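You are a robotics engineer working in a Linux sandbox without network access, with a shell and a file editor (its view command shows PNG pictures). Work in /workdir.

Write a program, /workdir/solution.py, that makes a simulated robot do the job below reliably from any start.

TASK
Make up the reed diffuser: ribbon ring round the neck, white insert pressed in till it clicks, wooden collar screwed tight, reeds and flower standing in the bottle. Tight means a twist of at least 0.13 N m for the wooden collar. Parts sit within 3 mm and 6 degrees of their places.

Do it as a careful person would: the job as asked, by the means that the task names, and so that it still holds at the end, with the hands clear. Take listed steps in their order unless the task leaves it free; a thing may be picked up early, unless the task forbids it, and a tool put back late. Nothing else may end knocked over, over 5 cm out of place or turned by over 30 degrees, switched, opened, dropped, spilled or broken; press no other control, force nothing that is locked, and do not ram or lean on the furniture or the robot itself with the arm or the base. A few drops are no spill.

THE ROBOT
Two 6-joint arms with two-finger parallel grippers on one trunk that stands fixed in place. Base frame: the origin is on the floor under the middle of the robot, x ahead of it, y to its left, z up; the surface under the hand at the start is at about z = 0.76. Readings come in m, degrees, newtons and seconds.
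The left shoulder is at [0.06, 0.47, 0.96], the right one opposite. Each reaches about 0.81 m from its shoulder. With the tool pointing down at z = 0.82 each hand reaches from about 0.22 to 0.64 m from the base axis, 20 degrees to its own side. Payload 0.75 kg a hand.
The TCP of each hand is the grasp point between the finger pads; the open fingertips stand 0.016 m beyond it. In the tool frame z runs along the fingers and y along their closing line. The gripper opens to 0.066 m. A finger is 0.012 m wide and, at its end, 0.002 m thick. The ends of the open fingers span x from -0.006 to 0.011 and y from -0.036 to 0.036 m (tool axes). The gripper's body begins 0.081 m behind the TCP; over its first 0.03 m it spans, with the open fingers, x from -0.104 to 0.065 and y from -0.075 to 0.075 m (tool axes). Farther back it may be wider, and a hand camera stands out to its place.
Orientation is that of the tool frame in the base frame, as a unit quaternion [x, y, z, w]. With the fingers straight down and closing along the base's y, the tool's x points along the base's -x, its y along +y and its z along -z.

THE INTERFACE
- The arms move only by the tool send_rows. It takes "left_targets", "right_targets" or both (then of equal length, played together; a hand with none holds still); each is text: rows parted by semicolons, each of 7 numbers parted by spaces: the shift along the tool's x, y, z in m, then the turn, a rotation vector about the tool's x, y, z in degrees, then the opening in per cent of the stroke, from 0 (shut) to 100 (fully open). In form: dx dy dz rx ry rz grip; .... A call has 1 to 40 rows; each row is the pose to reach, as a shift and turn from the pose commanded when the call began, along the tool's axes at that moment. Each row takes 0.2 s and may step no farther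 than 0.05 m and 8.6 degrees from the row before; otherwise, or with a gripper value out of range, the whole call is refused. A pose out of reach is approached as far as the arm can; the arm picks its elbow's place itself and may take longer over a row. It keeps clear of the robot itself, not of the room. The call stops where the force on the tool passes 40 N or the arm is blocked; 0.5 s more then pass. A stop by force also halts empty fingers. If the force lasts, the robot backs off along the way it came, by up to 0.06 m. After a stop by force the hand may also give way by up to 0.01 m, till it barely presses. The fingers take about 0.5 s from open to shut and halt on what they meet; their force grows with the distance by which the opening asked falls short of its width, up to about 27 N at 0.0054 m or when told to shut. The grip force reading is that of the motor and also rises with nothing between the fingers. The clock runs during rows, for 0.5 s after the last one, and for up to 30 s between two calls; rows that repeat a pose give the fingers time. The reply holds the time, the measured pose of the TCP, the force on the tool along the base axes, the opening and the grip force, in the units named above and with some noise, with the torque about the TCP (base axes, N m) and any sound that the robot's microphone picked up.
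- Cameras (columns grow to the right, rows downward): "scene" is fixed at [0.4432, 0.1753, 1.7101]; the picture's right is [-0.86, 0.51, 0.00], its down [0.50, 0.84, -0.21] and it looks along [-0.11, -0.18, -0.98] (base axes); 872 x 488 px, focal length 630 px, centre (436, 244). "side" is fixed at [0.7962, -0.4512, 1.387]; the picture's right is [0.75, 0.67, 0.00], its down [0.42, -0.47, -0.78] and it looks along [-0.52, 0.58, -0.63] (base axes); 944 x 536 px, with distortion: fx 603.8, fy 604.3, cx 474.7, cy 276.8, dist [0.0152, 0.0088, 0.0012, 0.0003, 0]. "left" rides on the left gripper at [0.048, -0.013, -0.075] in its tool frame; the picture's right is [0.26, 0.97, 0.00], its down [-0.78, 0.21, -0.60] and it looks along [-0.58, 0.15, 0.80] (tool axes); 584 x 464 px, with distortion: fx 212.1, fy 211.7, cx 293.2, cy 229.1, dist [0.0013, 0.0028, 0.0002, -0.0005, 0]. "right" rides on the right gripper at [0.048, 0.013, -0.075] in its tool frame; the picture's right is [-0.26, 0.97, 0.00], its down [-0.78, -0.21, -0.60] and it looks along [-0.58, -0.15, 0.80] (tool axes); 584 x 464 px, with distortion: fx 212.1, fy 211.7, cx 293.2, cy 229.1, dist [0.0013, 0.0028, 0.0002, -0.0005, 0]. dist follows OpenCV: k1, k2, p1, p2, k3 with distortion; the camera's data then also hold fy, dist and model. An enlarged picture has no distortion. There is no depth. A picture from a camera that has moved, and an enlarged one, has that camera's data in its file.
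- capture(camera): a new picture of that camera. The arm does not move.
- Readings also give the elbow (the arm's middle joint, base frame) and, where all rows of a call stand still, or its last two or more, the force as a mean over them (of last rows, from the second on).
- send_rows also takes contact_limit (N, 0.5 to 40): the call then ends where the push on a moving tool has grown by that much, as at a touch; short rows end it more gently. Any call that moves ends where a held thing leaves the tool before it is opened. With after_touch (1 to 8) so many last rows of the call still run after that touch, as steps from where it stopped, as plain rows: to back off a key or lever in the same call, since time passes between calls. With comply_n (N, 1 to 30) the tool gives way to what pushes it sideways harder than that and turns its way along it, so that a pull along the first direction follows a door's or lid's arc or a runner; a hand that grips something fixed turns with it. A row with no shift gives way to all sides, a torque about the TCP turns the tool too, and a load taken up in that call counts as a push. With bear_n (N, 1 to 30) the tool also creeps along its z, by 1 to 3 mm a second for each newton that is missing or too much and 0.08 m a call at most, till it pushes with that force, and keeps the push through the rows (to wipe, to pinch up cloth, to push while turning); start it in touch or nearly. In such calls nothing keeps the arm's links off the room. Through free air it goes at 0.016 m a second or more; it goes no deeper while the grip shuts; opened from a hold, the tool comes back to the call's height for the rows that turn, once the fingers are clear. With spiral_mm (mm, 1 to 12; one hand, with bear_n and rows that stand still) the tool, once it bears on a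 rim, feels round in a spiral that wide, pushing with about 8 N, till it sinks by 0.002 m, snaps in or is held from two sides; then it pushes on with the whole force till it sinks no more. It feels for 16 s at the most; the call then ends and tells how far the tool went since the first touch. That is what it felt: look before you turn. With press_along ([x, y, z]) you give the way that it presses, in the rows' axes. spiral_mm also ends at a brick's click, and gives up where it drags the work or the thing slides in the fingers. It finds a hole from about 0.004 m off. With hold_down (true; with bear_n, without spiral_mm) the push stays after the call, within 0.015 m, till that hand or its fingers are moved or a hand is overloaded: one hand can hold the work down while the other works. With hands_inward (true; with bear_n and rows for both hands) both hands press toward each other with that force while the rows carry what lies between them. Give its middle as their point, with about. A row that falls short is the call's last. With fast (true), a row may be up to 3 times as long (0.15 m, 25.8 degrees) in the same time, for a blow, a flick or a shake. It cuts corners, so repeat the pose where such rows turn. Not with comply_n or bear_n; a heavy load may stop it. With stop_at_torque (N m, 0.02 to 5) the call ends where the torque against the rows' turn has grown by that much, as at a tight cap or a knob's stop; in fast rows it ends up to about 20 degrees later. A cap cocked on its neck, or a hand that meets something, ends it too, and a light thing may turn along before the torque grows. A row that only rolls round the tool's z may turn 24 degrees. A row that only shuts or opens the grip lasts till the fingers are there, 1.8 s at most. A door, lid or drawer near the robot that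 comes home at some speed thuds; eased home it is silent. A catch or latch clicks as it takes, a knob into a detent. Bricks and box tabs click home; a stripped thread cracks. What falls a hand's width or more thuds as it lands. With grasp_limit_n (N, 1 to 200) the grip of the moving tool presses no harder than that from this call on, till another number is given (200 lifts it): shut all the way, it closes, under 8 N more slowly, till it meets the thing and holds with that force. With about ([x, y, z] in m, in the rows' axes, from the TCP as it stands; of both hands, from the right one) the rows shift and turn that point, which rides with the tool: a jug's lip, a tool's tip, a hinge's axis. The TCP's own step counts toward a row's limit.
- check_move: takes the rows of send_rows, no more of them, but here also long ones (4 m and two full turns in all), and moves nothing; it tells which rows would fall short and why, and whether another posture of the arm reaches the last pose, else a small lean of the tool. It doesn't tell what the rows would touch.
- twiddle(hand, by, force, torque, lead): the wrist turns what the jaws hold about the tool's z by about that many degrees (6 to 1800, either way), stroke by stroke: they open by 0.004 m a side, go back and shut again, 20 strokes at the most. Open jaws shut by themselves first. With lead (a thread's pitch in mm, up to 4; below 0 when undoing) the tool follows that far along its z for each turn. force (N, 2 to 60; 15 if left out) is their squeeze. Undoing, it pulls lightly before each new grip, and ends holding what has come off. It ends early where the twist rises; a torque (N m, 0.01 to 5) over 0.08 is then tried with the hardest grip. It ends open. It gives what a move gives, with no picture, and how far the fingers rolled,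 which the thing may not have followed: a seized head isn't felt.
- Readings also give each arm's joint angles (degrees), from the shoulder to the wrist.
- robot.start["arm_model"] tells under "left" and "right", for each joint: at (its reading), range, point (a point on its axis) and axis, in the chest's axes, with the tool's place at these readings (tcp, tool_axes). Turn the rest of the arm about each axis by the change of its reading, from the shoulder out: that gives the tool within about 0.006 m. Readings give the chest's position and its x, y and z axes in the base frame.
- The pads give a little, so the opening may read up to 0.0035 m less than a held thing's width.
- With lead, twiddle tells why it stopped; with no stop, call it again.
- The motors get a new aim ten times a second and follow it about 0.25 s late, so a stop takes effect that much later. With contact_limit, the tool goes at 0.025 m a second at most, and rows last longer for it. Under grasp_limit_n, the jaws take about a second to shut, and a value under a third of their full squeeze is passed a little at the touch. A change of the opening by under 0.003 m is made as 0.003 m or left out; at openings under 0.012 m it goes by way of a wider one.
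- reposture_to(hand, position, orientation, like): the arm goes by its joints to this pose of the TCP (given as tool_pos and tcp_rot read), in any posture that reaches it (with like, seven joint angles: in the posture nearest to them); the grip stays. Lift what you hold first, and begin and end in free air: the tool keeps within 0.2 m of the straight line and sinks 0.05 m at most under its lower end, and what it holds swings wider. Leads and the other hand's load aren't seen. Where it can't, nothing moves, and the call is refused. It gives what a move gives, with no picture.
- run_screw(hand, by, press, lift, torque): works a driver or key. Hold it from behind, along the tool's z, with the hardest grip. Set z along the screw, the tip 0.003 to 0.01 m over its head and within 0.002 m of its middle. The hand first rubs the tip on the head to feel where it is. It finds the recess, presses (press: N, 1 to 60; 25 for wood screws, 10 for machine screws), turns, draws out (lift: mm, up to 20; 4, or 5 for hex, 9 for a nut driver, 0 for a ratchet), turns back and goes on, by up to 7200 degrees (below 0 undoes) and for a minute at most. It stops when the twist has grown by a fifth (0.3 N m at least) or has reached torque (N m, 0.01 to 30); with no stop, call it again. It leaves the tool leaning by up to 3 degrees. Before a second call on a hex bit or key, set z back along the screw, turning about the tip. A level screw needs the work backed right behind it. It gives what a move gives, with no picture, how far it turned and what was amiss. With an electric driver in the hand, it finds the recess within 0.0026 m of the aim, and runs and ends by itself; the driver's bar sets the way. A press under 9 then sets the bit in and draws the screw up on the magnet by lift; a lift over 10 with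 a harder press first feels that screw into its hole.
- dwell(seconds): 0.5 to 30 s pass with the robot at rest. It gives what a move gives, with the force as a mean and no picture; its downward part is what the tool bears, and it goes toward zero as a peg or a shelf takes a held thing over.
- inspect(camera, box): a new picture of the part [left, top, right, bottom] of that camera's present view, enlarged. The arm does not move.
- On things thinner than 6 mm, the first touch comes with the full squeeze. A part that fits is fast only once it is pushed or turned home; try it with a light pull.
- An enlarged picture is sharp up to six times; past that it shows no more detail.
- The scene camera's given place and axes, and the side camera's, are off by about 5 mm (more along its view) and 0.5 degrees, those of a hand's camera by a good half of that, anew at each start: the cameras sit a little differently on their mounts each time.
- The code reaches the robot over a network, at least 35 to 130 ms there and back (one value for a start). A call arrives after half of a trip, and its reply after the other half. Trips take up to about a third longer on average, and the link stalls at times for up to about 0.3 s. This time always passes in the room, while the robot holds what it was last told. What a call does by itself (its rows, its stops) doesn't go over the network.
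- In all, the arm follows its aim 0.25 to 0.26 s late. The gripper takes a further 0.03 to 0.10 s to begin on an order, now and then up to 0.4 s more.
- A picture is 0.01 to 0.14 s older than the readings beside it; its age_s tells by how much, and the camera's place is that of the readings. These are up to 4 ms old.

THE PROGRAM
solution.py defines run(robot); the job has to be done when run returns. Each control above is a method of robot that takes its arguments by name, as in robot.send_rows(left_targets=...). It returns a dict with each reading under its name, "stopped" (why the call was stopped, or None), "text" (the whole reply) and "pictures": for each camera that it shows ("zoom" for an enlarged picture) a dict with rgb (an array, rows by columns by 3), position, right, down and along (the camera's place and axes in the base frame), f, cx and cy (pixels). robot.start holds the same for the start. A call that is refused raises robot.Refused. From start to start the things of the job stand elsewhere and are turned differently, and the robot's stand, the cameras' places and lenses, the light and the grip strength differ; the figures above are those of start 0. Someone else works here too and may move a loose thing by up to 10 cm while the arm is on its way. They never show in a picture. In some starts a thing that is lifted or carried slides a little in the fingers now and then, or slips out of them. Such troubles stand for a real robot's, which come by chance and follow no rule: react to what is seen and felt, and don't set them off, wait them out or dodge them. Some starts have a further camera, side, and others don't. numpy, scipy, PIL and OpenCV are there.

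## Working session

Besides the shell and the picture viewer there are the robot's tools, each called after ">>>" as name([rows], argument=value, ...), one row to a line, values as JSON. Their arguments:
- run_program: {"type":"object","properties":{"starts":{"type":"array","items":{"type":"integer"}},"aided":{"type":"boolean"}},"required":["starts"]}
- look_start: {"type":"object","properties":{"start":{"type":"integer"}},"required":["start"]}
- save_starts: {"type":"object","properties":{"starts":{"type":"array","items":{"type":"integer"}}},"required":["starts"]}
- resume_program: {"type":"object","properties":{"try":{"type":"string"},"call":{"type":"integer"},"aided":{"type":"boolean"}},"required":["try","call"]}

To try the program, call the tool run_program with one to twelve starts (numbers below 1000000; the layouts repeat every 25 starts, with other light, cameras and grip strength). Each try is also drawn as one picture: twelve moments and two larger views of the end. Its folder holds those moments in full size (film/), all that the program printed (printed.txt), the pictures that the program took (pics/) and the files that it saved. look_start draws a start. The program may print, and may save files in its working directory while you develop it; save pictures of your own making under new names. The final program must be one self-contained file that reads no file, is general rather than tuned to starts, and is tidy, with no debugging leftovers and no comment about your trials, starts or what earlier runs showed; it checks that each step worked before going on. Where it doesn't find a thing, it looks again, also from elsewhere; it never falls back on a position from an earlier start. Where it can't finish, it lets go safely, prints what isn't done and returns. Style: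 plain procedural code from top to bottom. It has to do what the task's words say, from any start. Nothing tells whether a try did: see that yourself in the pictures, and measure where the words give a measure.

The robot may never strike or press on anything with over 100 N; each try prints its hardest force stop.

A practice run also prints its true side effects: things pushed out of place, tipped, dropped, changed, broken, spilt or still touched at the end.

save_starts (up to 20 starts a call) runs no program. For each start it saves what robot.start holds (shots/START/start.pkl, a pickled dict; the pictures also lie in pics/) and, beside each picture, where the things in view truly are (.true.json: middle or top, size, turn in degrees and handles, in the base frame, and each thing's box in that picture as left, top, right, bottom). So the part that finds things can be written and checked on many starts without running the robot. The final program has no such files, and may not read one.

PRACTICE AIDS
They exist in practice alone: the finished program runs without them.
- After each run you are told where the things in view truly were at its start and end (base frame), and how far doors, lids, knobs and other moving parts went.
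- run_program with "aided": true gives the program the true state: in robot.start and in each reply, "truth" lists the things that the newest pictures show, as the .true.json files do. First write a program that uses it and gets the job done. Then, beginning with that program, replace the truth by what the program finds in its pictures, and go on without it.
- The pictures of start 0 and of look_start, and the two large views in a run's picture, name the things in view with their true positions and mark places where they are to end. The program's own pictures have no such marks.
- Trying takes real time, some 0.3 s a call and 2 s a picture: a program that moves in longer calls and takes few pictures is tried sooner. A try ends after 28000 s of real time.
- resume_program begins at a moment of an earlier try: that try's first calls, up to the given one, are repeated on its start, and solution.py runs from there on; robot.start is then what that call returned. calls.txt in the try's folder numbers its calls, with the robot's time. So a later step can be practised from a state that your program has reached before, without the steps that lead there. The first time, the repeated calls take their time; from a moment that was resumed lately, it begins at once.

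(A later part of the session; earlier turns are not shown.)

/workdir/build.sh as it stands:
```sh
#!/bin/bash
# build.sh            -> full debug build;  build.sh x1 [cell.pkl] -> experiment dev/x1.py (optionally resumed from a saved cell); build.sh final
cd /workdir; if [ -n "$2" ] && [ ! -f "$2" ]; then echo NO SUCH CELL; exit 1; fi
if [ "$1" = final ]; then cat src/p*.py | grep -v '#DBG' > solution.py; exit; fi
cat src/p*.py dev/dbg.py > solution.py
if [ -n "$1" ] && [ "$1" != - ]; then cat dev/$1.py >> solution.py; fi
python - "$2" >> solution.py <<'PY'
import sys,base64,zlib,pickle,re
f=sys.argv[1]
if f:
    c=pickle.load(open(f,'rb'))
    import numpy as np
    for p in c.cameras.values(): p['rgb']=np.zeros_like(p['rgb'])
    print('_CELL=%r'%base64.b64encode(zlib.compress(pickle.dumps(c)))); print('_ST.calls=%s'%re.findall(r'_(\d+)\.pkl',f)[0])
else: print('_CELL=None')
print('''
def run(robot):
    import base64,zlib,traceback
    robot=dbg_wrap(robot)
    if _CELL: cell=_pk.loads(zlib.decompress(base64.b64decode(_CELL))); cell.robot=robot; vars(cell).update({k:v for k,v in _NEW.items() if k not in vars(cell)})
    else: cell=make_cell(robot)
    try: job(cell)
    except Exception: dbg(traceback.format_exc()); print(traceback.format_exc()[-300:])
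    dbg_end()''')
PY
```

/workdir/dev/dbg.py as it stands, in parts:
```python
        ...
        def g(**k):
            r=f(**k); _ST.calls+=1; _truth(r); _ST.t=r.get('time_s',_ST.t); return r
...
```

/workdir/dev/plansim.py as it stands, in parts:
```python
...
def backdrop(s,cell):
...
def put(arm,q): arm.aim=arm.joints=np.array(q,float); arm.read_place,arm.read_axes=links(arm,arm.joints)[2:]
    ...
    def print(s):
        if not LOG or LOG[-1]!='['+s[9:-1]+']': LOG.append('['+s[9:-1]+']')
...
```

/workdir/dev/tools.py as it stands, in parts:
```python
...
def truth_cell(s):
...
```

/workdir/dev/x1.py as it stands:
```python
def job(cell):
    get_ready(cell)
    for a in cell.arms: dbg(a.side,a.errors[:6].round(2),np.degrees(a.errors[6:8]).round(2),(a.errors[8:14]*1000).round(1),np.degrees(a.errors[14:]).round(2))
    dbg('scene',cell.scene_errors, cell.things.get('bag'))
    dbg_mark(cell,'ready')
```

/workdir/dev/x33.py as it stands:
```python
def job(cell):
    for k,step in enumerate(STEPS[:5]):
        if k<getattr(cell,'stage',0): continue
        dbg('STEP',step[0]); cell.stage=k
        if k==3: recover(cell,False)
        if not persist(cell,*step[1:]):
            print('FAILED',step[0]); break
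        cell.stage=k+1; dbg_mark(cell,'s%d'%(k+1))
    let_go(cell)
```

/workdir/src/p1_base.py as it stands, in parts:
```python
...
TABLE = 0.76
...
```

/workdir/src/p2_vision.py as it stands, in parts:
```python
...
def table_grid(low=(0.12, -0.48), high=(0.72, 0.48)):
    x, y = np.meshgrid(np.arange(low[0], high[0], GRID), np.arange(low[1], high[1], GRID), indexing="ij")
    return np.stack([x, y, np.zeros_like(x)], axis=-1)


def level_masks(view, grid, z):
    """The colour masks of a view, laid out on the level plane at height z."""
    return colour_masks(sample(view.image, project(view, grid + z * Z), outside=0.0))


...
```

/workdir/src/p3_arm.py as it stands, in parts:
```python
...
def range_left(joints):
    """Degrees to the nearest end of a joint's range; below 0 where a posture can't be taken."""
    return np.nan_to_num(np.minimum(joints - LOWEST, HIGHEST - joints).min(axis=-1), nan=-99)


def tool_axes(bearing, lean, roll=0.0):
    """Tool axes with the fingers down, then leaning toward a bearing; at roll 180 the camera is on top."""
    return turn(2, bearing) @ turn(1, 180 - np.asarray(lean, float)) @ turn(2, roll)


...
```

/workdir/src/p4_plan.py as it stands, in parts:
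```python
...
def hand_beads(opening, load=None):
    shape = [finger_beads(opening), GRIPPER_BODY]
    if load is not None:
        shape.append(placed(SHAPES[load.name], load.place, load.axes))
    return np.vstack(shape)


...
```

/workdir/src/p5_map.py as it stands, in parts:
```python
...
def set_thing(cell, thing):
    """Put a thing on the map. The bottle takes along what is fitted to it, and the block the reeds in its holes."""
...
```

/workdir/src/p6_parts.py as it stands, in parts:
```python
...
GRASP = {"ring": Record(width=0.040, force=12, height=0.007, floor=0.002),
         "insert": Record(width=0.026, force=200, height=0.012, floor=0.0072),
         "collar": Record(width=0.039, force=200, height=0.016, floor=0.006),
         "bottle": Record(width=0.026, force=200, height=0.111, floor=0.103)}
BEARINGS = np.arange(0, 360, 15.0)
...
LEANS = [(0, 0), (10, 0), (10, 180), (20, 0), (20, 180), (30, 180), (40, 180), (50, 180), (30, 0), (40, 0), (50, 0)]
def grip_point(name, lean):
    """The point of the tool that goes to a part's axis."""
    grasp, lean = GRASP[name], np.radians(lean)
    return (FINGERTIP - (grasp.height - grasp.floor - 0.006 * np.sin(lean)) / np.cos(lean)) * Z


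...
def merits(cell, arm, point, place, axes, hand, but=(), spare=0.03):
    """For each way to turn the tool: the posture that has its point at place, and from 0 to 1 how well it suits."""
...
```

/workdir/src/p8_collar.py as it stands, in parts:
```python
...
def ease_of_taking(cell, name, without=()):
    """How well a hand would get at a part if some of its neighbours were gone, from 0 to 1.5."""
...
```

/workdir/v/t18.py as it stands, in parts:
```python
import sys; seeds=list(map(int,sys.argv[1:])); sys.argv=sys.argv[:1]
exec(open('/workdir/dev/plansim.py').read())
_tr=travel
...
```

```bash
cd /workdir && cat v/ps_a.txt; ./build.sh x33; cat dev/x33.py | head -3; cat > v/t32.py <<'E'
import sys; sys.argv=sys.argv[:1]
exec(open('/workdir/dev/plansim.py').read())
cell=truth_cell(21); cell.back=backdrop(21,cell); cell.robot=Record(Refused=KeyboardInterrupt)
cell.cloth=cv2.blur(level_masks(cell.back,table_grid(),TABLE).cloth,(9,9))
for a in cell.arms: put(a,a.joints)
for place in ((0.413,-0.155),(0.486,-0.078)):
    set_thing(cell,Record(name='bottle',place=np.r_[place,TABLE],axes=np.eye(3)))
    keys=['collar','insert','flower','bottle']
    print(place,'now',ease_of_taking(cell,'ring'),'alone',ease_of_taking(cell,'ring',keys),{k:(round(ease_of_taking(cell,'ring',[k]),2),round(ease_of_taking(cell,'ring',set(keys)-{k}),2)) for k in keys+['bag']},'no reeds',ease_of_taking(cell,'ring',[0,1,2]),'no reeds+keys',ease_of_taking(cell,'ring',[0,1,2]+keys))
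    print([ (n,ease_of_taking(cell,n)) for n in ('insert','collar')])
thing=cell.things['ring']; g=GRASP['ring']
for arm in cell.arms:
  for lean,roll in LEANS+[(60,180)]:
    ax=tool_axes(BEARINGS,lean,roll)
    j,m=merits(cell,arm,grip_point('ring',lean),thing.place+g.height*Z,ax,hand_beads(g.width+0.013),('ring','bottle','flower'))
    r=(range_left(j)>0); b=np.abs(ax[:,:,1]@thing.axes[:,1])<0.3
    if r.any(): print(arm.side,lean,roll,BEARINGS[r].astype(int),np.round(m[r],1),'bow ok:',BEARINGS[r&b].astype(int))
E
timeout 200 python v/t32.py
```

```text
def job(cell):
    for k,step in enumerate(STEPS[:5]):
        if k<getattr(cell,'stage',0): continue
(0.413, -0.155) now 0 alone 0 {'collar': (0, 0), 'insert': (0, 0), 'flower': (0, 0), 'bottle': (0, 0), 'bag': (0, 0)} no reeds 1.5 no reeds+keys 1.5
[('insert', 1.5), ('collar', 1.5)]
(0.486, -0.078) now 0 alone 0 {'collar': (0, 0), 'insert': (0, 0), 'flower': (0, 0), 'bottle': (0, 0), 'bag': (0, 0)} no reeds 1.0602648471814085 no reeds+keys 1.5
[('insert', 1.5), ('collar', 1.5)]
left 10 0 [  0 255 270 285 300 315 330 345] [ 0.1  0.1  0.3 -0.  -0.3  0.7  0.5  0.1] bow ok: []
left 10 180 [  0 255 270 285 300 330 345] [-0.7  0.1  0.3  0.  -0.5  0.4 -0.6] bow ok: []
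left 20 0 [  0  15 255 270 285 300 315 330 345] [-1.4 -0.7  1.   0.4 -0.  -0.7 -0.5 -0.4 -1.3] bow ok: [15]
left 20 180 [  0  15 255 270 285 300 330 345] [-1.4 -0.7  1.   0.4 -0.  -0.7 -0.4 -1.3] bow ok: [15]
left 30 180 [  0  15 255 270 285 300 330 345] [-2.2 -1.4  1.   1.   0.  -0.7 -1.  -1.9] bow ok: [15]
left 40 180 [  0  15 255 270 285 345] [-2.1 -1.4  1.   1.   0.5 -1.7] bow ok: [15]
left 50 180 [  0  15 255 270 285 345] [-2.1 -1.8 -0.3 -0.3 -0.3 -1.4] bow ok: [15]
left 30 0 [  0  15 255 270 285 300 315 330 345] [-2.2 -1.4  1.   1.  -0.  -0.7 -0.9 -0.8 -1.9] bow ok: [15]
left 40 0 [  0  15 255 270 285 345] [-2.1 -1.4  1.   1.   0.5 -1.7] bow ok: [15]
left 50 0 [  0  15 255 270 285 345] [-2.1 -1.3  1.   1.   0.5 -1.4] bow ok: [15]
left 60 180 [  0  15 255 270 285 300 330 345] [-2.1 -2.1 -2.1 -2.1 -2.1 -2.1 -2.1 -2.1] bow ok: [15]
right 20 0 [15 30 45 60 75 90] [-0.6 -0.2 -0.9 -0.2  0.3  0.2] bow ok: [15 30]
right 20 180 [15 30 60 75 90] [-0.6 -0.4 -0.1  0.3  0.2] bow ok: [15 30]
right 30 180 [  0  15  30  60  75  90 105] [-2.2 -1.1 -0.7 -0.1  0.7  1.   0. ] bow ok: [15 30]
right 40 180 [  0  15  30  75  90 105] [-2.1 -1.7 -1.4  0.5  1.   0.4] bow ok: [15 30]
right 50 180 [  0  15  75  90 105] [-2.1 -1.8 -0.3 -0.3 -0.3] bow ok: [15]
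right 30 0 [  0  15  30  45  60  75  90 105] [-2.2 -1.1 -0.6 -0.9 -0.2  0.7  1.   0. ] bow ok: [15 30]
right 40 0 [  0  15  30  75  90 105] [-2.1 -1.7 -1.4  0.4  1.   0.4] bow ok: [15 30]
right 50 0 [  0  15  75  90 105] [-2.1 -1.3  0.1  0.9  0.4] bow ok: [15]
right 60 180 [  0  15  30  45  60  75  90 105] [-2.1 -2.1 -2.1 -2.1 -2.1 -2.1 -2.1 -2.1] bow ok: [15 30]
```

```bash
cd /workdir && grep -n "GRASP\[.*\]\.width\|grasp\.width" src/*.py | cut -c1-170; sed -n 1,60p src/p4_plan.py
```

```text
src/p6_parts.py:74:        opening = min(grasp.width + room, STROKE)
src/p6_parts.py:125:    return -0.006 < arm.opening - GRASP[arm.load.name].width < 0.004
src/p6_parts.py:195:    hand = hand_beads(min(GRASP[arm.load.name].width + 0.022, STROKE))
src/p6_parts.py:211:    release(cell, arm, GRASP[name].width + 0.022)
src/p6_parts.py:282:    return fit_swung(cell, look(cell, arm, pinch, 0.012 + 0.5 * grasp.width), thing, pinch, tool_pose(arm)[1][:, 1])
src/p6_parts.py:386:    plan = best_plan(best_pose(cell, each, point, along(found, grasp.height), axes, hand_beads(grasp.width + 0.02),
src/p6_parts.py:390:    set_grip(cell, plan.arm, grasp.width + 0.02)
src/p6_parts.py:459:    release(cell, arm, GRASP[name].width + 0.02)
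src/p8_collar.py:139:        if abs(arm.opening - GRASP["collar"].width + 0.001) > 0.004:


# ---------------------------------------------------------------- keeping clear

# Everything is modelled as beads: rows of x, y, z and radius.
BENCH_FRONT, BENCH_TOP = 0.185, 0.84


def beads(points, radius):
    points = np.atleast_2d(points)
    return np.c_[points, np.broadcast_to(radius, len(points))]


def box_beads(low, high, radius):
    inset = 0.75 * radius
    spans = [np.linspace(a + inset, b - inset, int((b - a - 2 * inset) / (1.4 * radius)) + 2) for a, b in zip(low, high)]
    return beads(np.stack(np.meshgrid(*spans), axis=-1).reshape(-1, 3), radius)


def placed(shape, place, axes):
    return np.c_[place + shape[:, :3] @ axes.T, shape[:, 3]]


GRIPPER_BODY = np.vstack([
    box_beads([-0.033, -0.075, -0.122], [0.029, 0.075, -0.083], 0.016),
    beads([[x, y, z] for x, z in ((-0.100, -0.115), (-0.076, -0.127), (-0.050, -0.124)) for y in (-0.009, 0.009)], 0.017),
    beads([[0.053, y, -0.084] for y in (-0.013, 0.013)], 0.013),
    beads(line(-0.145 * Z, -0.205 * Z, 3), 0.042)])
# A finger's sections along the tool's z: z, least and most x, thickness.
FINGER = [(0.0135, -0.006, 0.009, 0.004), (0.008, -0.007, 0.011, 0.006), (0.001, -0.009, 0.012, 0.009),
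          (-0.009, -0.013, 0.015, 0.014), (-0.022, -0.018, 0.020, 0.020), (-0.040, -0.025, 0.027, 0.028),
          (-0.064, -0.028, 0.030, 0.032)]
SHAPES = {
    "ring": np.vstack([beads(circle(0.017, 0.0045, 14), 0.005), beads(BOW[1::4], 0.006)]),
    "insert": np.vstack([beads(circle(0.008, 0.008, 8), 0.006), beads(circle(0.006, 0.005, 6), 0.006)]),
    "collar": np.vstack([beads(circle(0.013, z, 10), 0.008) for z in (0.006, 0.018)]),
    "bottle": np.vstack([beads(line(0.018 * Z, 0.076 * Z, 6), 0.0255), beads(line(0.095 * Z, 0.110 * Z, 3), 0.015)]),
    "neck": beads(line(0.095 * Z, 0.112 * Z, 4), 0.0135),
    "block": box_beads(-BLOCK / 2 * [1, 1, 0], BLOCK * [0.5, 0.5, 1], 0.015),
    "reed": beads(line(0 * Z, REED * Z, 22), 0.003),
    "flower": np.vstack([beads(line(0 * Z, STEM * Z, 22), 0.003), beads((STEM + HEAD / 2) * Z, 0.022)]),
    "reeds": beads(line(0.135 * Z, 0.172 * Z, 4), np.linspace(0.012, 0.025, 4)),
    "bag": beads(line(0.07 * Z, 0.27 * Z, 6), 0.075),
}


def finger_beads(opening):
    return np.array([(x, side * (opening + thick) / 2, z, thick / 2) for z, least, most, thick in FINGER for side in (-1, 1)
                     for x in np.linspace(least + thick / 2, most - thick / 2, 3)])


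def hand_beads(opening, load=None):
    shape = [finger_beads(opening), GRIPPER_BODY]
    if load is not None:
        shape.append(placed(SHAPES[load.name], load.place, load.axes))
    return np.vstack(shape)


def arm_beads(arm, joints, hand):
    """Bead centres of the whole arm for a batch of postures, and their radii."""
```

```bash
cd /workdir; ls; wc -l src/*; cat src/p6*
```

```text
build.sh
camerr.py
dev
mont.py
old
pics
runs
shots
solution.py
src
start0
summ.py
v
    82 src/p1_base.py
   332 src/p2_vision.py
    95 src/p2b_sticks.py
   350 src/p3_arm.py
   168 src/p4_plan.py
   349 src/p5_map.py
   460 src/p6_parts.py
   140 src/p7_insert.py
   192 src/p8_collar.py
   374 src/p9a_sticks.py
   171 src/p9b_job.py
  2713 total


# ---------------------------------------------------------------- taking and setting down the round parts

# How each part is held: its width, the grip force, the height on it where the pads' middle line
# crosses its axis, and the height of the fingers' lowest corner.
GRASP = {"ring": Record(width=0.040, force=12, height=0.007, floor=0.002),
         "insert": Record(width=0.026, force=200, height=0.012, floor=0.0072),
         "collar": Record(width=0.039, force=200, height=0.016, floor=0.006),
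         "bottle": Record(width=0.026, force=200, height=0.111, floor=0.103)}
BEARINGS = np.arange(0, 360, 15.0)
# The tool's leans and rolls for taking a part, from the best to the worst.
LEANS = [(0, 0), (10, 0), (10, 180), (20, 0), (20, 180), (30, 180), (40, 180), (50, 180), (30, 0), (40, 0), (50, 0)]


def grip_point(name, lean):
    """The point of the tool that goes to a part's axis."""
    grasp, lean = GRASP[name], np.radians(lean)
    return (FINGERTIP - (grasp.height - grasp.floor - 0.006 * np.sin(lean)) / np.cos(lean)) * Z


def bottle_parts(cell):
    return ("bottle", *cell.fitted)


def merits(cell, arm, point, place, axes, hand, but=(), spare=0.03):
    """For each way to turn the tool: the posture that has its point at place, and from 0 to 1 how well it suits."""
    joints = joints_for(arm, place - axes @ point, axes)
    merit = np.minimum(range_left(joints) / 6, range_left(joints + 10 * RAISE) / 2)
    avoid = obstacles(cell, arm, but, other=False)
    for rise in (0, 3, 6, 9):
        able = merit > 0
        gap = clearance(arm, joints[able] + rise * RAISE, hand, avoid, spare)
        merit[able] = np.minimum(merit[able], (gap - 0.002) / 0.016)
    return joints, np.minimum(merit, 1)


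def awkwardness(joints):
    """How much a posture counts against a plan: a twisted wrist does, and so does a stretched arm, which is unsteady."""
    return 0.0015 * np.abs(joints[..., 3]) + 0.0005 * np.abs(joints[..., 5]) + 0.01 * np.maximum(50 - joints[..., 2], 0)


def best_pose(cell, arm, point, place, axes, hand, but=(), allowed=True, cost=0.0, like=None):
    """The best of the ways to turn the tool, or after trouble one of the good ones. Its score is below 0 if none will do.

    With like, the wrist stays within a quarter turn or so of that posture's.
    """
    joints, merit = merits(cell, arm, point, place, axes, hand, but)
    if like is not None:
        merit[np.abs(joints - like)[:, 3:].max(axis=1) > 100] = 0
    score = np.where((merit > 0) & allowed, 1 + merit - awkwardness(joints) - cost, -9)
    best = np.argmax(score + cell.variety * cell.random.random(len(score)))
    return Record(arm=arm, point=point, axes=axes[best], joints=joints[best], score=score[best])


def best_plan(plans):
    return max((plan for plan in plans if plan and plan.score > 0), key=lambda plan: plan.score, default=None)


def waist_bearings(arm, place):
    """Bearings of the tool at which its fingers close about the way that the waist moves them, and what each one's offset costs."""
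    offsets = np.r_[-24:25:6, 156:205:6]
    return heading(place - arm.shoulder) + offsets, 0.01 * np.minimum(np.abs(offsets), np.abs(offsets - 180))


def plan_carry(cell, thing, goal):
    """The best hand, lean and opening to take a part and to hold it over a goal; None if no hand can do both.

    Work at the bottle's neck takes an almost upright tool, whose camera sees both the part and the bottle.
    """
    name, grasp, plans, to_neck = thing.name, GRASP[thing.name], [], goal[2] > TABLE + 0.05
    but = (name,) + bottle_parts(cell) * bool(to_neck or name == "bottle")
    for room, cost in ((0.022, 0), (0.013, 0.35)):
        opening = min(grasp.width + room, STROKE)
        for rank, (lean, roll) in enumerate(LEANS[:(2 if name == "insert" else 4) if to_neck else None]):
            if any(plan.score > 1.6 - cost for plan in plans):
                break
            axes, point, hand = tool_axes(BEARINGS, lean, roll), grip_point(name, lean), hand_beads(opening)
            beside_bow = np.abs(axes[:, :, 1] @ thing.axes[:, 1]) < 0.3 if name == "ring" else True
            for arm in cell.arms:
                plan = best_pose(cell, arm, point, thing.place + grasp.height * Z, axes, hand,
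                                 bottle_parts(cell) if name == "bottle" else (name,), beside_bow)
                if plan.score > 0:
                    there = tool_axes(waist_bearings(arm, goal)[0][2:7], lean, roll) if name == "insert" and to_neck else axes
                    like = plan.joints if name == "bottle" else None
                    plan.score = min(plan.score, best_pose(cell, arm, point, goal + grasp.height * Z, there, hand, but, like=like).score)
                    plan.score, plan.opening = plan.score - 0.04 * rank - cost, opening
                    plans.append(plan)
    return best_plan(plans)


def go_over(cell, arm, joints, height):
    """Bring a hand to stand some height over a posture, with the other arm out of the way."""
    park(cell, other_arm(cell, arm))
    travel(cell, arm, raised(arm, joints, height))


def look_at_part(cell, arm, name, within, must_show=True):
    """Measure a part on the table with a hand's camera, and check that it is within a distance of its mapped place.

    If it shows clearly nowhere, as in the hand's shadow, a fainter match at that very place will do.
    """
    thing, views = cell.things[name], []
    for spare, radius in ((0.04, 0.012), (0.5, 0.12)):
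        views.append(look(cell, arm, along(thing, [0, STACK[name][-1][2]]), spare))
        found = locate(cell, views[-1], name, thing.place, radius)
        if found:
            set_thing(cell, on_table(views[-1], found))
            break
    else:
        found = refit(cell, views[0], thing, others_than(cell, name), reach=0.003, lean=1.0)
        if found.match > 0.5 and norm(on_table(views[0], found).place - thing.place) < 0.004:
            set_thing(cell, on_table(views[0], found))
        elif must_show:
            raise RuntimeError(f"the {name} isn't where it was")
    dbg("   seen", name, np.round((cell.things[name].place - thing.place)[:2] * 1000, 1), round(found.match, 2))  #DBG
    if norm(cell.things[name].place - thing.place) > within:
        raise RuntimeError(f"the {name} isn't where it was")


def holding(arm):
    """Whether a hand still has its load. The pads may close right round a stick, so that counts as held till it is felt to go."""
    if arm.load.name in BARE:
        return not arm.slipped and arm.opening < 0.006
    return -0.006 < arm.opening - GRASP[arm.load.name].width < 0.004


def close_on(cell, name, plan, force):
    """Come down on a part, a little lower after each miss, and grasp it across its middle, where it isn't squeezed out."""
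    arm, grasp = plan.arm, GRASP[name]
    aim = pinch = along(cell.things[name], grasp.height - min(0.001 * arm.misses, 0.003, grasp.floor))
    for _ in range(4):
        line_up(cell, arm, plan.point, aim, plan.axes, 0.0012)
        if lower(cell, arm, plan.point, pinch[2], 0.0012) > 0.004:
            raise RuntimeError(f"the hand doesn't get down to the {name}")
        miss = pinch - point_now(arm, plan.point)
        dbg("   at grasp", -miss * 1000, round(miss @ unit(np.cross(Z, plan.axes[:, 1])) * 1000, 1))  #DBG
        if abs(miss @ unit(np.cross(Z, plan.axes[:, 1]))) < 0.0025:
            break
        aim = aim + 0.5 * miss * [1, 1, 0]
        lift(cell, arm, 0.025)
    else:
        raise RuntimeError(f"the fingers don't come to the middle of the {name}")
    set_grip(cell, arm, 0, force)
    hold(arm, cell.things[name])
    for key in bottle_parts(cell) if name == "bottle" else [name]:
        cell.things.pop(key, None)
    arm.load.place[1] -= along(arm.load, grasp.height)[1]
    dbg("   opening", arm.opening)  #DBG
    arm.misses = 0 if holding(arm) else arm.misses + 1
    if arm.misses:
        raise RuntimeError(f"the hand missed the {name}")


def take(cell, name, plan):
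    """Grasp a part that stands on the table, and lift it."""
    arm, grasp = plan.arm, GRASP[name]
    dbg("take", name, arm.side, np.round(plan.joints), round(angle_between(plan.axes[:, 2], -Z)), round(plan.score, 2))  #DBG
    set_grip(cell, arm, plan.opening)
    go_over(cell, arm, plan.joints, 0.06)
    look_at_part(cell, arm, name, 0.01)
    line_up(cell, arm, plan.point, along(cell.things[name], grasp.height), plan.axes, 0.003)
    lower(cell, arm, plan.point, TABLE + grasp.height + 0.03, 0.004)
    look_at_part(cell, arm, name, 0.005)
    close_on(cell, name, plan, grasp.force)
    lift_clear(cell, arm, 0.025 if name == "bottle" else 0.05)


def upright(arm, bearings=BEARINGS):
    """The ways to turn a tool so that its load stands upright."""
    return turn(2, bearings) @ turn(1, 180) @ swing(arm.load.axes[:, 2], -Z)


def release(cell, arm, width):
    set_grip(cell, arm, width)
    thing, arm.load = carried(arm), None
    set_thing(cell, thing)


def free_spots(cell, thing):
    """Places on bare cloth with room round them for a thing, nearest first."""
    grid = table_grid((0.19, -0.31), (0.63, 0.31))
    own = norm(grid[..., :2] - thing.place[:2]) < (0.05 if thing.name in cell.things else 0)
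    masks = level_masks(look(cell), grid, TABLE)
    edges = np.hypot(*np.gradient(cv2.GaussianBlur(masks.light, (0, 0), 1.3)))
    printed = (edges > max(0.017, 4 * np.median(edges))) & ~own
    bare = (band(np.maximum(masks.cloth, own), 0, 0.042) > 0.9) & (band(printed.astype(np.float32), 0, 0.028) < 0.02)
    spots = grid[::13, ::13][bare[::13, ::13]] + TABLE * Z
    others = thing_beads([other for key, other in cell.things.items() if key != thing.name])
    spots = spots[(norm(spots[:, None, :2] - others[:, :2]) - others[:, 3]).min(axis=1) > 0.045]
    return spots[np.argsort(norm(spots - thing.place))]


def plan_set_down(cell, arm, place, allowed=True):
    hand = hand_beads(min(GRASP[arm.load.name].width + 0.022, STROKE))
    return best_pose(cell, arm, arm.load.place, place, upright(arm), hand, allowed=allowed,
                     like=arm.aim if arm.load.name == "bottle" else None)


def set_down(cell, arm, place, onward=None):
    """Stand the part in a hand on the table; the ring if possible with its bow clear of the fingers that take it onward."""
    name, plan = arm.load.name, plan_set_down(cell, arm, place)
    if onward and name == "ring":
        turned = plan_set_down(cell, arm, place, np.abs(upright(arm) @ arm.load.axes[:, 1] @ onward.axes[:, 1]) < 0.2)
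        plan = turned if turned.score > 1.1 else plan
    if plan.score < 0:
        raise RuntimeError(f"the hand can't put the {name} down")
    travel(cell, arm, raised(arm, plan.joints, 0.03), margin=0.015, pace=0.5 if name == "bottle" else 1.0)
    line_up(cell, arm, arm.load.place, place, plan.axes, 0.004, skew=1.0)
    lower(cell, arm, arm.load.place, TABLE - 0.002)
    release(cell, arm, GRASP[name].width + 0.022)
    set_thing(cell, Record(name=name, place=place, axes=turn(2, heading(cell.things[name].axes[:, 0]))))
    lift(cell, arm, 0.05)
    look_at_part(cell, arm, name, 0.015)


def put_aside(cell, arm):
    """Stand the part in a hand on a free place of the table."""
    for place in free_spots(cell, carried(arm)):
        if plan_set_down(cell, arm, place).score > 1.5:
            return set_down(cell, arm, place)


def relay(cell, name, goal, score, hops=2):
    """Move a part to a place from which it is easier to carry to a goal, in a second hop if need be. Gives whether it was moved."""
    for arm in cell.arms:
        park(cell, arm)
    thing, ways, beyond = cell.things[name], [], []
    spots = free_spots(cell, thing)
    shoulders = [min((arm.shoulder for arm in cell.arms), key=lambda shoulder: norm(shoulder - end)) for end in (thing.place, goal)]
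    spots = spots[np.argsort(np.maximum(norm(spots - shoulders[0]), norm(spots - shoulders[1])))]
    for place in np.vstack([spots[:40], spots[40::5]]):
        onward = plan_carry(cell, Record(name=name, place=place, axes=thing.axes), goal)
        first = onward and plan_carry(cell, thing, place)
        if first:
            ways.append(Record(place=place, first=first, onward=onward, score=min(first.score, onward.score)))
            if ways[-1].score > 1.5:
                break
        elif onward and onward.score > 1.5:
            beyond.append(place)
    way = best_plan(ways)
    if hops > 1 and beyond and max(score, way.score if way else 0) < 1.1 and relay(cell, name, beyond[0], 1.0, 1):
        return relay(cell, name, goal, 0, 1)
    if way is None or way.score < score + 0.1:
        return False
    take(cell, name, way.first)
    measure_load(cell, way.first.arm)
    set_down(cell, way.first.arm, way.place, way.onward)
    return True


def holder_of(cell, name):
    return next((arm for arm in cell.arms if arm.load and arm.load.name == name), None)


def settle_fit(cell, view, found):
    """Fit a part whose lean is known only roughly."""
    for reach, lean in ((0.004, 8.0), (0.001, 4.0)):
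        found = refit(cell, view, found, reach=reach, slack=(0.004,) * 3, lean=lean,
                      edges_of=shaded_outline if found.name == "insert" else outline)
    return found


def fit_swung(cell, view, thing, pivot, axis):
    """Fit a part that may have swung about an axis through a pivot."""
    best = None
    for degrees in (0, 12, -12, 24, -24, 36, -36):
        swung = spin(np.radians(degrees) * axis)
        found = settle_fit(cell, view, Record(name=thing.name, place=pivot + swung @ (thing.place - pivot), axes=swung @ thing.axes))
        if best is None or found.match > best.match + 0.03:
            best = found
        if best.match > 0.8:
            break
    dbg("   swung", thing.name, round(best.match, 2), np.round((best.place - thing.place) * 1000, 1), np.round(best.axes[:2, 2] * 57.3, 1))  #DBG
    dbg_compare(best)  #DBG
    return best


def fit_load(cell, arm):
    thing, grasp = carried(arm), GRASP[arm.load.name]
    pinch = along(thing, grasp.height)
    return fit_swung(cell, look(cell, arm, pinch, 0.012 + 0.5 * grasp.width), thing, pinch, tool_pose(arm)[1][:, 1])


def measure_load(cell, arm):
    """See how a hand holds its part, which may have slid or swung between the fingers."""
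    found = fit_load(cell, arm)
    if not holding(arm) or found.match < GOOD_MATCH[found.name] - 0.1:
        raise RuntimeError(f"the {found.name} has slipped in the fingers")
    hold(arm, found)


def measure_bottle(cell, arm):
    """Measure the bottle closely, from a hand that is over it. Gives the place of its mouth.

    One view may misjudge how far away the glass is, so the height is kept near that of the views before.
    """
    bottle, screens, best = cell.things["bottle"], others_than(cell, "bottle"), None
    view = look(cell, arm, bottle.place + [0.06 * Z, (MOUTH + 0.01) * Z], 0.03)
    for shift in np.vstack([0 * Z, circle(0.0022, 0, 6)]):
        found = Record(name="bottle", place=bottle.place + shift, axes=bottle.axes)
        for reach, slack in ((0.002, (0.002, 0.002, 0.001)), (0.0007, (0.002,) * 3)):
            found = refit(cell, view, found, screens, reach=reach, slack=slack, lean=0.3, edges_of=rim_outline)
        if best is None or found.match > best.match:
            best = found
        if best.match > 0.75:
            break
    dbg("   bottle", round(best.match, 2))  #DBG
    dbg_compare(best)  #DBG
    if not best.good:
        raise RuntimeError("the bottle isn't where it was")
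    set_thing(cell, on_table(view, best))
    mouth = along(best, MOUTH)
    arm.mouths = [seen for seen in arm.mouths if norm(seen - mouth) < 0.02] + [mouth]
    excess, sight = mouth[2] - np.median(arm.mouths, axis=0)[2], mouth - view.eye
    return mouth - sight / sight[2] * (excess - np.clip(excess, -0.0007, 0.0007))


def measure_on_neck(cell, arm, name):
    """The pose of a part that sits about upright on the bottle, as the hand over it sees it, and how far above its seat."""
    look_at_part(cell, arm, "bottle", 0.015, must_show=False)  # From above, the part may hide most of the glass.
    bottle = cell.things["bottle"]
    seat, best = along(bottle, SEAT[name]), None
    view = look(cell, arm, seat + STACK[name][-1][2] / 2 * Z, 0.035)
    neck = [Record(name="neck", place=bottle.place, axes=np.eye(3))] * (name == "ring")
    for rise in (0, 0.005):
        found = seek(cell, view, Record(name=name, place=seat + rise * Z, axes=np.eye(3)), 0.004, neck,
                     slack=(0.002,) * 3, lean=0.5 if name == "ring" else 3.0)
        if best is None or found.match > best.match + 0.05:
            best = found
    best.rise = (best.place - seat)[2]
    best.good = best.match > GOOD_MATCH[name] - 0.15 and norm((best.place - seat)[:2]) < 0.006
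    dbg("   on neck", name, round(best.match, 2), np.round((best.place - seat) * 1000, 1), np.round(best.axes[:2, 2] * 57.3, 1))  #DBG
    return best


def sits_on_neck(cell, arm, name):
    """Whether a part sits level and low on the bottle. If it does, it counts as fitted."""
    cell.things.pop(name, None)
    found = measure_on_neck(cell, arm, name)
    dbg_true(name)  #DBG
    if found.good and found.rise < 0.008 and angle_between(found.axes[:, 2], Z) < 8:
        cell.fitted.append(name)
        set_thing(cell, cell.things["bottle"])
    return name in cell.fitted


def fit_cocked(cell, arm, name, before=None):
    """The pose of a part that hangs askew on the bottle's rim, near the one it was seen in before if there is one."""
    mouth = along(cell.things["bottle"], MOUTH)
    view = look(cell, arm, mouth, 0.04)
    guesses = [Record(name=name, place=mouth + shift - 0.005 * axes[:, 2], axes=axes)
               for axes in (turn(2, np.arange(0, 360, 45))[:, None] @ turn(1, [15, 35])).reshape(-1, 3, 3)
               for shift in np.vstack([0 * Z, circle(0.004, 0, 3)])]
    found = max((settle_fit(cell, view, guess) for guess in ([before] if before else guesses)), key=lambda found: found.match)
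    dbg("   cocked", round(found.match, 2), np.round((found.place - mouth) * 1000, 1), np.round(found.axes[:2, 2] * 57.3, 1))  #DBG
    if found.match < GOOD_MATCH[name] + 0.05 or angle_between(found.axes[:, 2], Z) < 7:
        raise RuntimeError(f"the {name} isn't to be seen")
    return face_bow(view, found) if name == "ring" else found


def draw_off(cell, arm, axis):
    """Lift a part that is askew off the bottle, at first along its own axis, lest its low side hook the neck.

    Unless the bottle is then seen on the table, it has come along and is put back.
    """
    place, axes = tool_pose(arm)
    advance(cell, arm, 0 * Z, place + 0.012 * axis, axes)
    lift(cell, arm, 0.04)
    try:
        look_at_part(cell, arm, "bottle", 0.02)
    except RuntimeError:
        lower(cell, arm, 0 * Z, place[2])
        set_grip(cell, arm, arm.opening + 0.02)
        arm.load = None
        raise


def pull_off(cell, arm, name):
    """Take a part that hangs askew off the bottle, closing the fingers along the line on which it is level."""
    found, grasp = fit_cocked(cell, arm, name), GRASP[name]
    axes = np.vstack([tool_axes(np.arange(0, 360, 7.5), lean) for lean in (0, 10, 20)])
    over_rim = along(found, grasp.height)[2] - TABLE - MOUTH - 0.002
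    point = (FINGERTIP - (np.clip(over_rim, 0.003, 0.007) if name == "insert" else 0.007)) * Z
    level = np.abs(axes[:, :, 1] @ unit(found.axes[:, 2] * [1, 1, 0])) < 0.2
    plan = best_plan(best_pose(cell, each, point, along(found, grasp.height), axes, hand_beads(grasp.width + 0.02),
                               bottle_parts(cell), level) for each in cell.arms)
    if plan is None:
        raise RuntimeError(f"no hand gets at the {name} on the bottle")
    set_grip(cell, plan.arm, grasp.width + 0.02)
    go_over(cell, plan.arm, plan.joints, 0.045)
    found = fit_cocked(cell, plan.arm, name, found if plan.arm is arm else None)
    line_up(cell, plan.arm, point, along(found, grasp.height), plan.axes, 0.0012)
    cell.things[name] = fit_cocked(cell, plan.arm, name, found)
    close_on(cell, name, plan, 5)
    set_grip(cell, plan.arm, 0, 12)
    draw_off(cell, plan.arm, found.axes[:, 2] if name == "ring" else Z)


def plan_over_neck(cell, arm, axes, opening, cost=0.0):
    """The best of some ways to hold a part over the bottle. If none will do, the part is put down, to be taken anew."""
    name, mouth = arm.load.name, along(cell.things["bottle"], MOUTH)
    plan = best_pose(cell, arm, arm.load.place, mouth, axes, hand_beads(opening), bottle_parts(cell), angle_between(axes[..., 2], -Z) < 33, cost)
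    if plan.score < 0:
        put_aside(cell, arm)
        raise RuntimeError(f"the hand can't hold the {name} over the bottle")
    return plan


def enter_neck(cell, arm, offset):
    """Line a ring or collar up with the bottle's mouth and lower it a little over the rim.

    Gives the place of the mouth.
    """
    plan = plan_over_neck(cell, arm, upright(arm), STROKE)
    go_over(cell, arm, plan.joints, 0.055)
    look_at_part(cell, arm, "bottle", 0.015)
    for above, tolerance in ((0.025, 0.002), (0.007, 0.0012), (0.0025, 0.0012), (-0.0055, 0.0007)):
        if above > 0:
            mouth = measure_bottle(cell, arm)
        if above > 0.005:
            measure_load(cell, arm)
        axes = swing(plan.axes @ arm.load.axes[:, 2], Z) @ plan.axes
        line_up(cell, arm, arm.load.place, mouth + offset, axes, tolerance, skew=1.5 if above > 0.005 else 3)
        if above < 0:
            shift_aim(cell, arm, arm.load.place, mouth[2] + above + 0.001 - carried(arm).place[2])
        lower(cell, arm, arm.load.place, mouth[2] + above, 0.002 if above > 0 else 0.001)
    return mouth


def caught_on_rim(cell, arm, mouth):
    """The axis of a part that has entered the neck, if one side has stayed on the rim; else None. In doubt it goes deeper."""
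    for doubt in (0.0025, 0.0048):
        thought, found = carried(arm), fit_load(cell, arm)
        swung = norm((thought.axes[:, 2] - found.axes[:, 2])[:2])
        depth = mouth[2] - thought.place[2] - 0.015 * swung - max((found.place - thought.place)[2] - 0.001, 0)
        dbg("   entered", np.round((thought.place - mouth) * 1000, 1), round(depth * 1000, 1))  #DBG
        if depth > 0.0048:
            return None
        if depth < doubt:
            return found.axes[:, 2]
        lower(cell, arm, arm.load.place, min(mouth[2] - 0.009, thought.place[2] - 0.003), 0.001)


def slip_over_neck(cell, arm, height):
    """Lower the ring or the collar over the bottle's neck to a height, and let go."""
    # A lowered hand creeps toward its shoulder, so it aims a little beyond the neck.
    name, offset = arm.load.name, 0.0005 * unit((cell.things["bottle"].place - arm.shoulder) * [1, 1, 0])
    for _ in range(4):
        mouth = enter_neck(cell, arm, offset)
        axis = caught_on_rim(cell, arm, mouth)
        if axis is None:
            break
        offset = offset - 0.001 * axis * [1, 1, 0] / max(norm(axis[:2]), 0.1)
        draw_off(cell, arm, axis)
        measure_load(cell, arm)
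    if axis is not None or lower(cell, arm, arm.load.place, mouth[2] - MOUTH + height) > 0.005:
        raise RuntimeError(f"the {name} doesn't go over the neck")
    release(cell, arm, GRASP[name].width + 0.02)
    lift(cell, arm, 0.06)
```

```bash
cd /workdir; cat src/p9b*; cat build.sh
```

```text
# ---------------------------------------------------------------- the job

def make_way(cell, name):
    """Move the loose neighbour that most keeps the hands from a part, alone or together with others. Gives whether one was moved."""
    keys = [key for key in ("collar", "insert", "flower", "bottle") if key in cell.things and key not in [name] + cell.fitted]
    now, alone = ease_of_taking(cell, name), ease_of_taking(cell, name, keys)
    gains = {key: ease_of_taking(cell, name, [key]) - now + alone - ease_of_taking(cell, name, set(keys) - {key}) for key in keys}
    key = max(keys, key=lambda key: gains[key] + cell.variety * cell.random.random())
    if gains[key] < 0.3:
        return False
    if key == "flower":
        shift_stick(cell, key)
        return True
    return move_bottle(cell, 0.3, 0.05) if key == "bottle" else relay(cell, key, along(cell.things["bottle"], MOUTH), 0)


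def fetch(cell, name):
    """Get a part into a hand that can hold it over the bottle, by way of the other hand if need be."""
    def plan_now():
        return plan_carry(cell, cell.things[name], along(cell.things["bottle"], MOUTH))

    place_bottle(cell, 0)
    for _ in range(3):
        if ease_of_taking(cell, name) > 1.15 + cell.variety or not make_way(cell, name):
            break
    plan = plan_now()
    if plan is None or plan.score < 1.15:
        relay(cell, name, along(cell.things["bottle"], MOUTH), plan.score if plan else 0)
        plan = plan_now()
    if plan is None:
        raise RuntimeError(f"no hand can bring the {name} to the bottle")
    take(cell, name, plan)


def hover_over_bottle(cell):
    """Bring a hand to look down on the bottle's neck."""
    mouth = along(cell.things["bottle"], MOUTH)
    axes = np.vstack([tool_axes(BEARINGS, *lean) for lean in LEANS[:4]])
    plan = best_plan(best_pose(cell, arm, 0 * Z, mouth, axes, hand_beads(STROKE), bottle_parts(cell)) for arm in cell.arms)
    if plan is None:
        raise RuntimeError("no hand gets over the bottle")
    set_grip(cell, plan.arm, STROKE)
    go_over(cell, plan.arm, plan.joints, 0.055)
    return plan.arm


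def fit_part(cell, name):
    """Put a round part on the bottle and check it there. One that is neither held nor on the table may be there already."""
    if name in cell.things:
        fetch(cell, name)
    elif holder_of(cell, name) is None:
        arm = hover_over_bottle(cell)
        if sits_on_neck(cell, arm, name):
            return
        pull_off(cell, arm, name)
    arm = holder_of(cell, name)
    measure_load(cell, arm)
    if name == "insert":
        set_into_bore(cell, arm)
    else:
        slip_over_neck(cell, arm, SHOULDER + 0.002 if name == "ring" else 0.1085)
    if not sits_on_neck(cell, arm, name):
        raise RuntimeError(f"the {name} doesn't sit right on the bottle")


def loose(cell, name):
    return sum(thing.name == name for key, thing in cell.things.items() if key not in cell.fitted) + bool(holder_of(cell, name))


def put_reeds(cell):
    """Stand the reeds in the bottle, till the block is seen to be empty and none is left on the table."""
    while True:
        if not loose(cell, "reed") and search(cell, ["block"]) and not cell.reeds:
            raise RuntimeError("the reeds aren't to be seen")
        if not loose(cell, "reed") and cell.fitted.count("reeds") < len(cell.reeds):
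            search(cell, ["reed"])
        if not loose(cell, "reed"):
            return
        put_stick(cell, "reed")


def put_flower(cell):
    if not loose(cell, "flower") and search(cell, ["flower"]):
        raise RuntimeError("the flower isn't to be seen")
    put_stick(cell, "flower")


def back_off(cell, arm):
    """Get a hand clear of its work. It keeps a part that it still holds, but puts the bottle down."""
    if arm.load and not holding(arm):
        if arm.load.name in BARE:
            let_stick_go(cell, arm)
        arm.load = None
    if arm.load and arm.load.name == "bottle":
        lower(cell, arm, arm.load.place, TABLE - 0.002)
        release(cell, arm, STROKE)
    if arm.load is None:
        set_grip(cell, arm, arm.opening + 0.02)
    lowest = placed(hand_beads(arm.opening, arm.load), *tool_pose(arm))[:, 2].min()
    height = TABLE + (OVER_STICKS if "reeds" in cell.fitted else 0.15) - lowest
    if height > 0:
        lift(cell, arm, height)
    park(cell, arm)


def put_down(cell, arm):
    (lay_down if arm.load.name in BARE else put_aside)(cell, arm)


def recover(cell, afresh):
    """After trouble, clear the hands and find out where everything is now. To start afresh, what is held is put down."""
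    for arm in sorted(cell.arms, key=lambda arm: -arm.read_place[2]):
        back_off(cell, arm)
    cell.things.pop("reed", None)
    names = [name for name in ("bottle", "ring", "insert", "collar", "block", "flower") if name not in cell.fitted]
    if "bottle" in search(cell, [name for name in names if not holder_of(cell, name)]):
        raise RuntimeError("the bottle isn't to be seen")
    for arm in cell.arms:
        if afresh and arm.load:
            put_down(cell, arm)


def persist(cell, step, *arguments):
    """Try a step, and again after each trouble, till ten tries have brought it no farther. Gives whether it was done."""
    troubles = []
    while troubles.count(len(cell.fitted)) < 10:
        attempt = troubles.count(len(cell.fitted))
        cell.variety = min(0.1 * attempt, 0.3)
        try:
            if attempt:
                recover(cell, afresh=attempt % 3 == 2)
            step(cell, *arguments)
            return True
        except (RuntimeError, cell.robot.Refused) as trouble:
            print(f"Trouble: {trouble}.")
            troubles.append(len(cell.fitted))
            dbg("TROUBLE", trouble)  #DBG
            dbg_trouble(cell)  #DBG
    return False


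def let_go(cell):
    """Put down what the hands still hold, and take them away."""
    for arm in sorted(cell.arms, key=lambda arm: -arm.read_place[2]):
        try:
            back_off(cell, arm)
            if arm.load:
                put_down(cell, arm)
            park(cell, arm)
        except (RuntimeError, cell.robot.Refused) as trouble:
            print(f"Trouble: {trouble}.")


STEPS = [("finding the things", get_ready), ("making room round the bottle", place_bottle),
         ("the ring", fit_part, "ring"), ("the insert", fit_part, "insert"), ("pressing the insert in", press_insert),
         ("keeping room round the bottle", place_bottle), ("the collar", fit_part, "collar"), ("tightening the collar", screw_collar),
         ("the reeds", put_reeds), ("the flower", put_flower)]


def run(robot):
    cell = make_cell(robot)
    left = list(STEPS)
    while left and persist(cell, *left[0][1:]):
        left.pop(0)
    let_go(cell)
    undone = [step[0] for step in left]
    if not left and cell.fitted.count("reeds") < len(cell.reeds):
        undone.append("a reed that was lost from sight and wasn't seen to go into the bottle")
    print("Not done: " + ", ".join(undone) + "." if undone else "The diffuser is made up.")
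#!/bin/bash
# build.sh            -> full debug build;  build.sh x1 [cell.pkl] -> experiment dev/x1.py (optionally resumed from a saved cell); build.sh final
cd /workdir; if [ -n "$2" ] && [ ! -f "$2" ]; then echo NO SUCH CELL; exit 1; fi
if [ "$1" = final ]; then cat src/p*.py | grep -v '#DBG' > solution.py; exit; fi
cat src/p*.py dev/dbg.py > solution.py
if [ -n "$1" ] && [ "$1" != - ]; then cat dev/$1.py >> solution.py; fi
python - "$2" >> solution.py <<'PY'
import sys,base64,zlib,pickle,re
f=sys.argv[1]
if f:
    c=pickle.load(open(f,'rb'))
    import numpy as np
    for p in c.cameras.values(): p['rgb']=np.zeros_like(p['rgb'])
    print('_CELL=%r'%base64.b64encode(zlib.compress(pickle.dumps(c)))); print('_ST.calls=%s'%re.findall(r'_(\d+)\.pkl',f)[0])
else: print('_CELL=None')
print('''
def run(robot):
    import base64,zlib,traceback
    robot=dbg_wrap(robot)
    if _CELL: cell=_pk.loads(zlib.decompress(base64.b64decode(_CELL))); cell.robot=robot; vars(cell).update({k:v for k,v in _NEW.items() if k not in vars(cell)})
    else: cell=make_cell(robot)
    try: job(cell)
    except Exception: dbg(traceback.format_exc()); print(traceback.format_exc()[-300:])
    dbg_end()''')
PY
```

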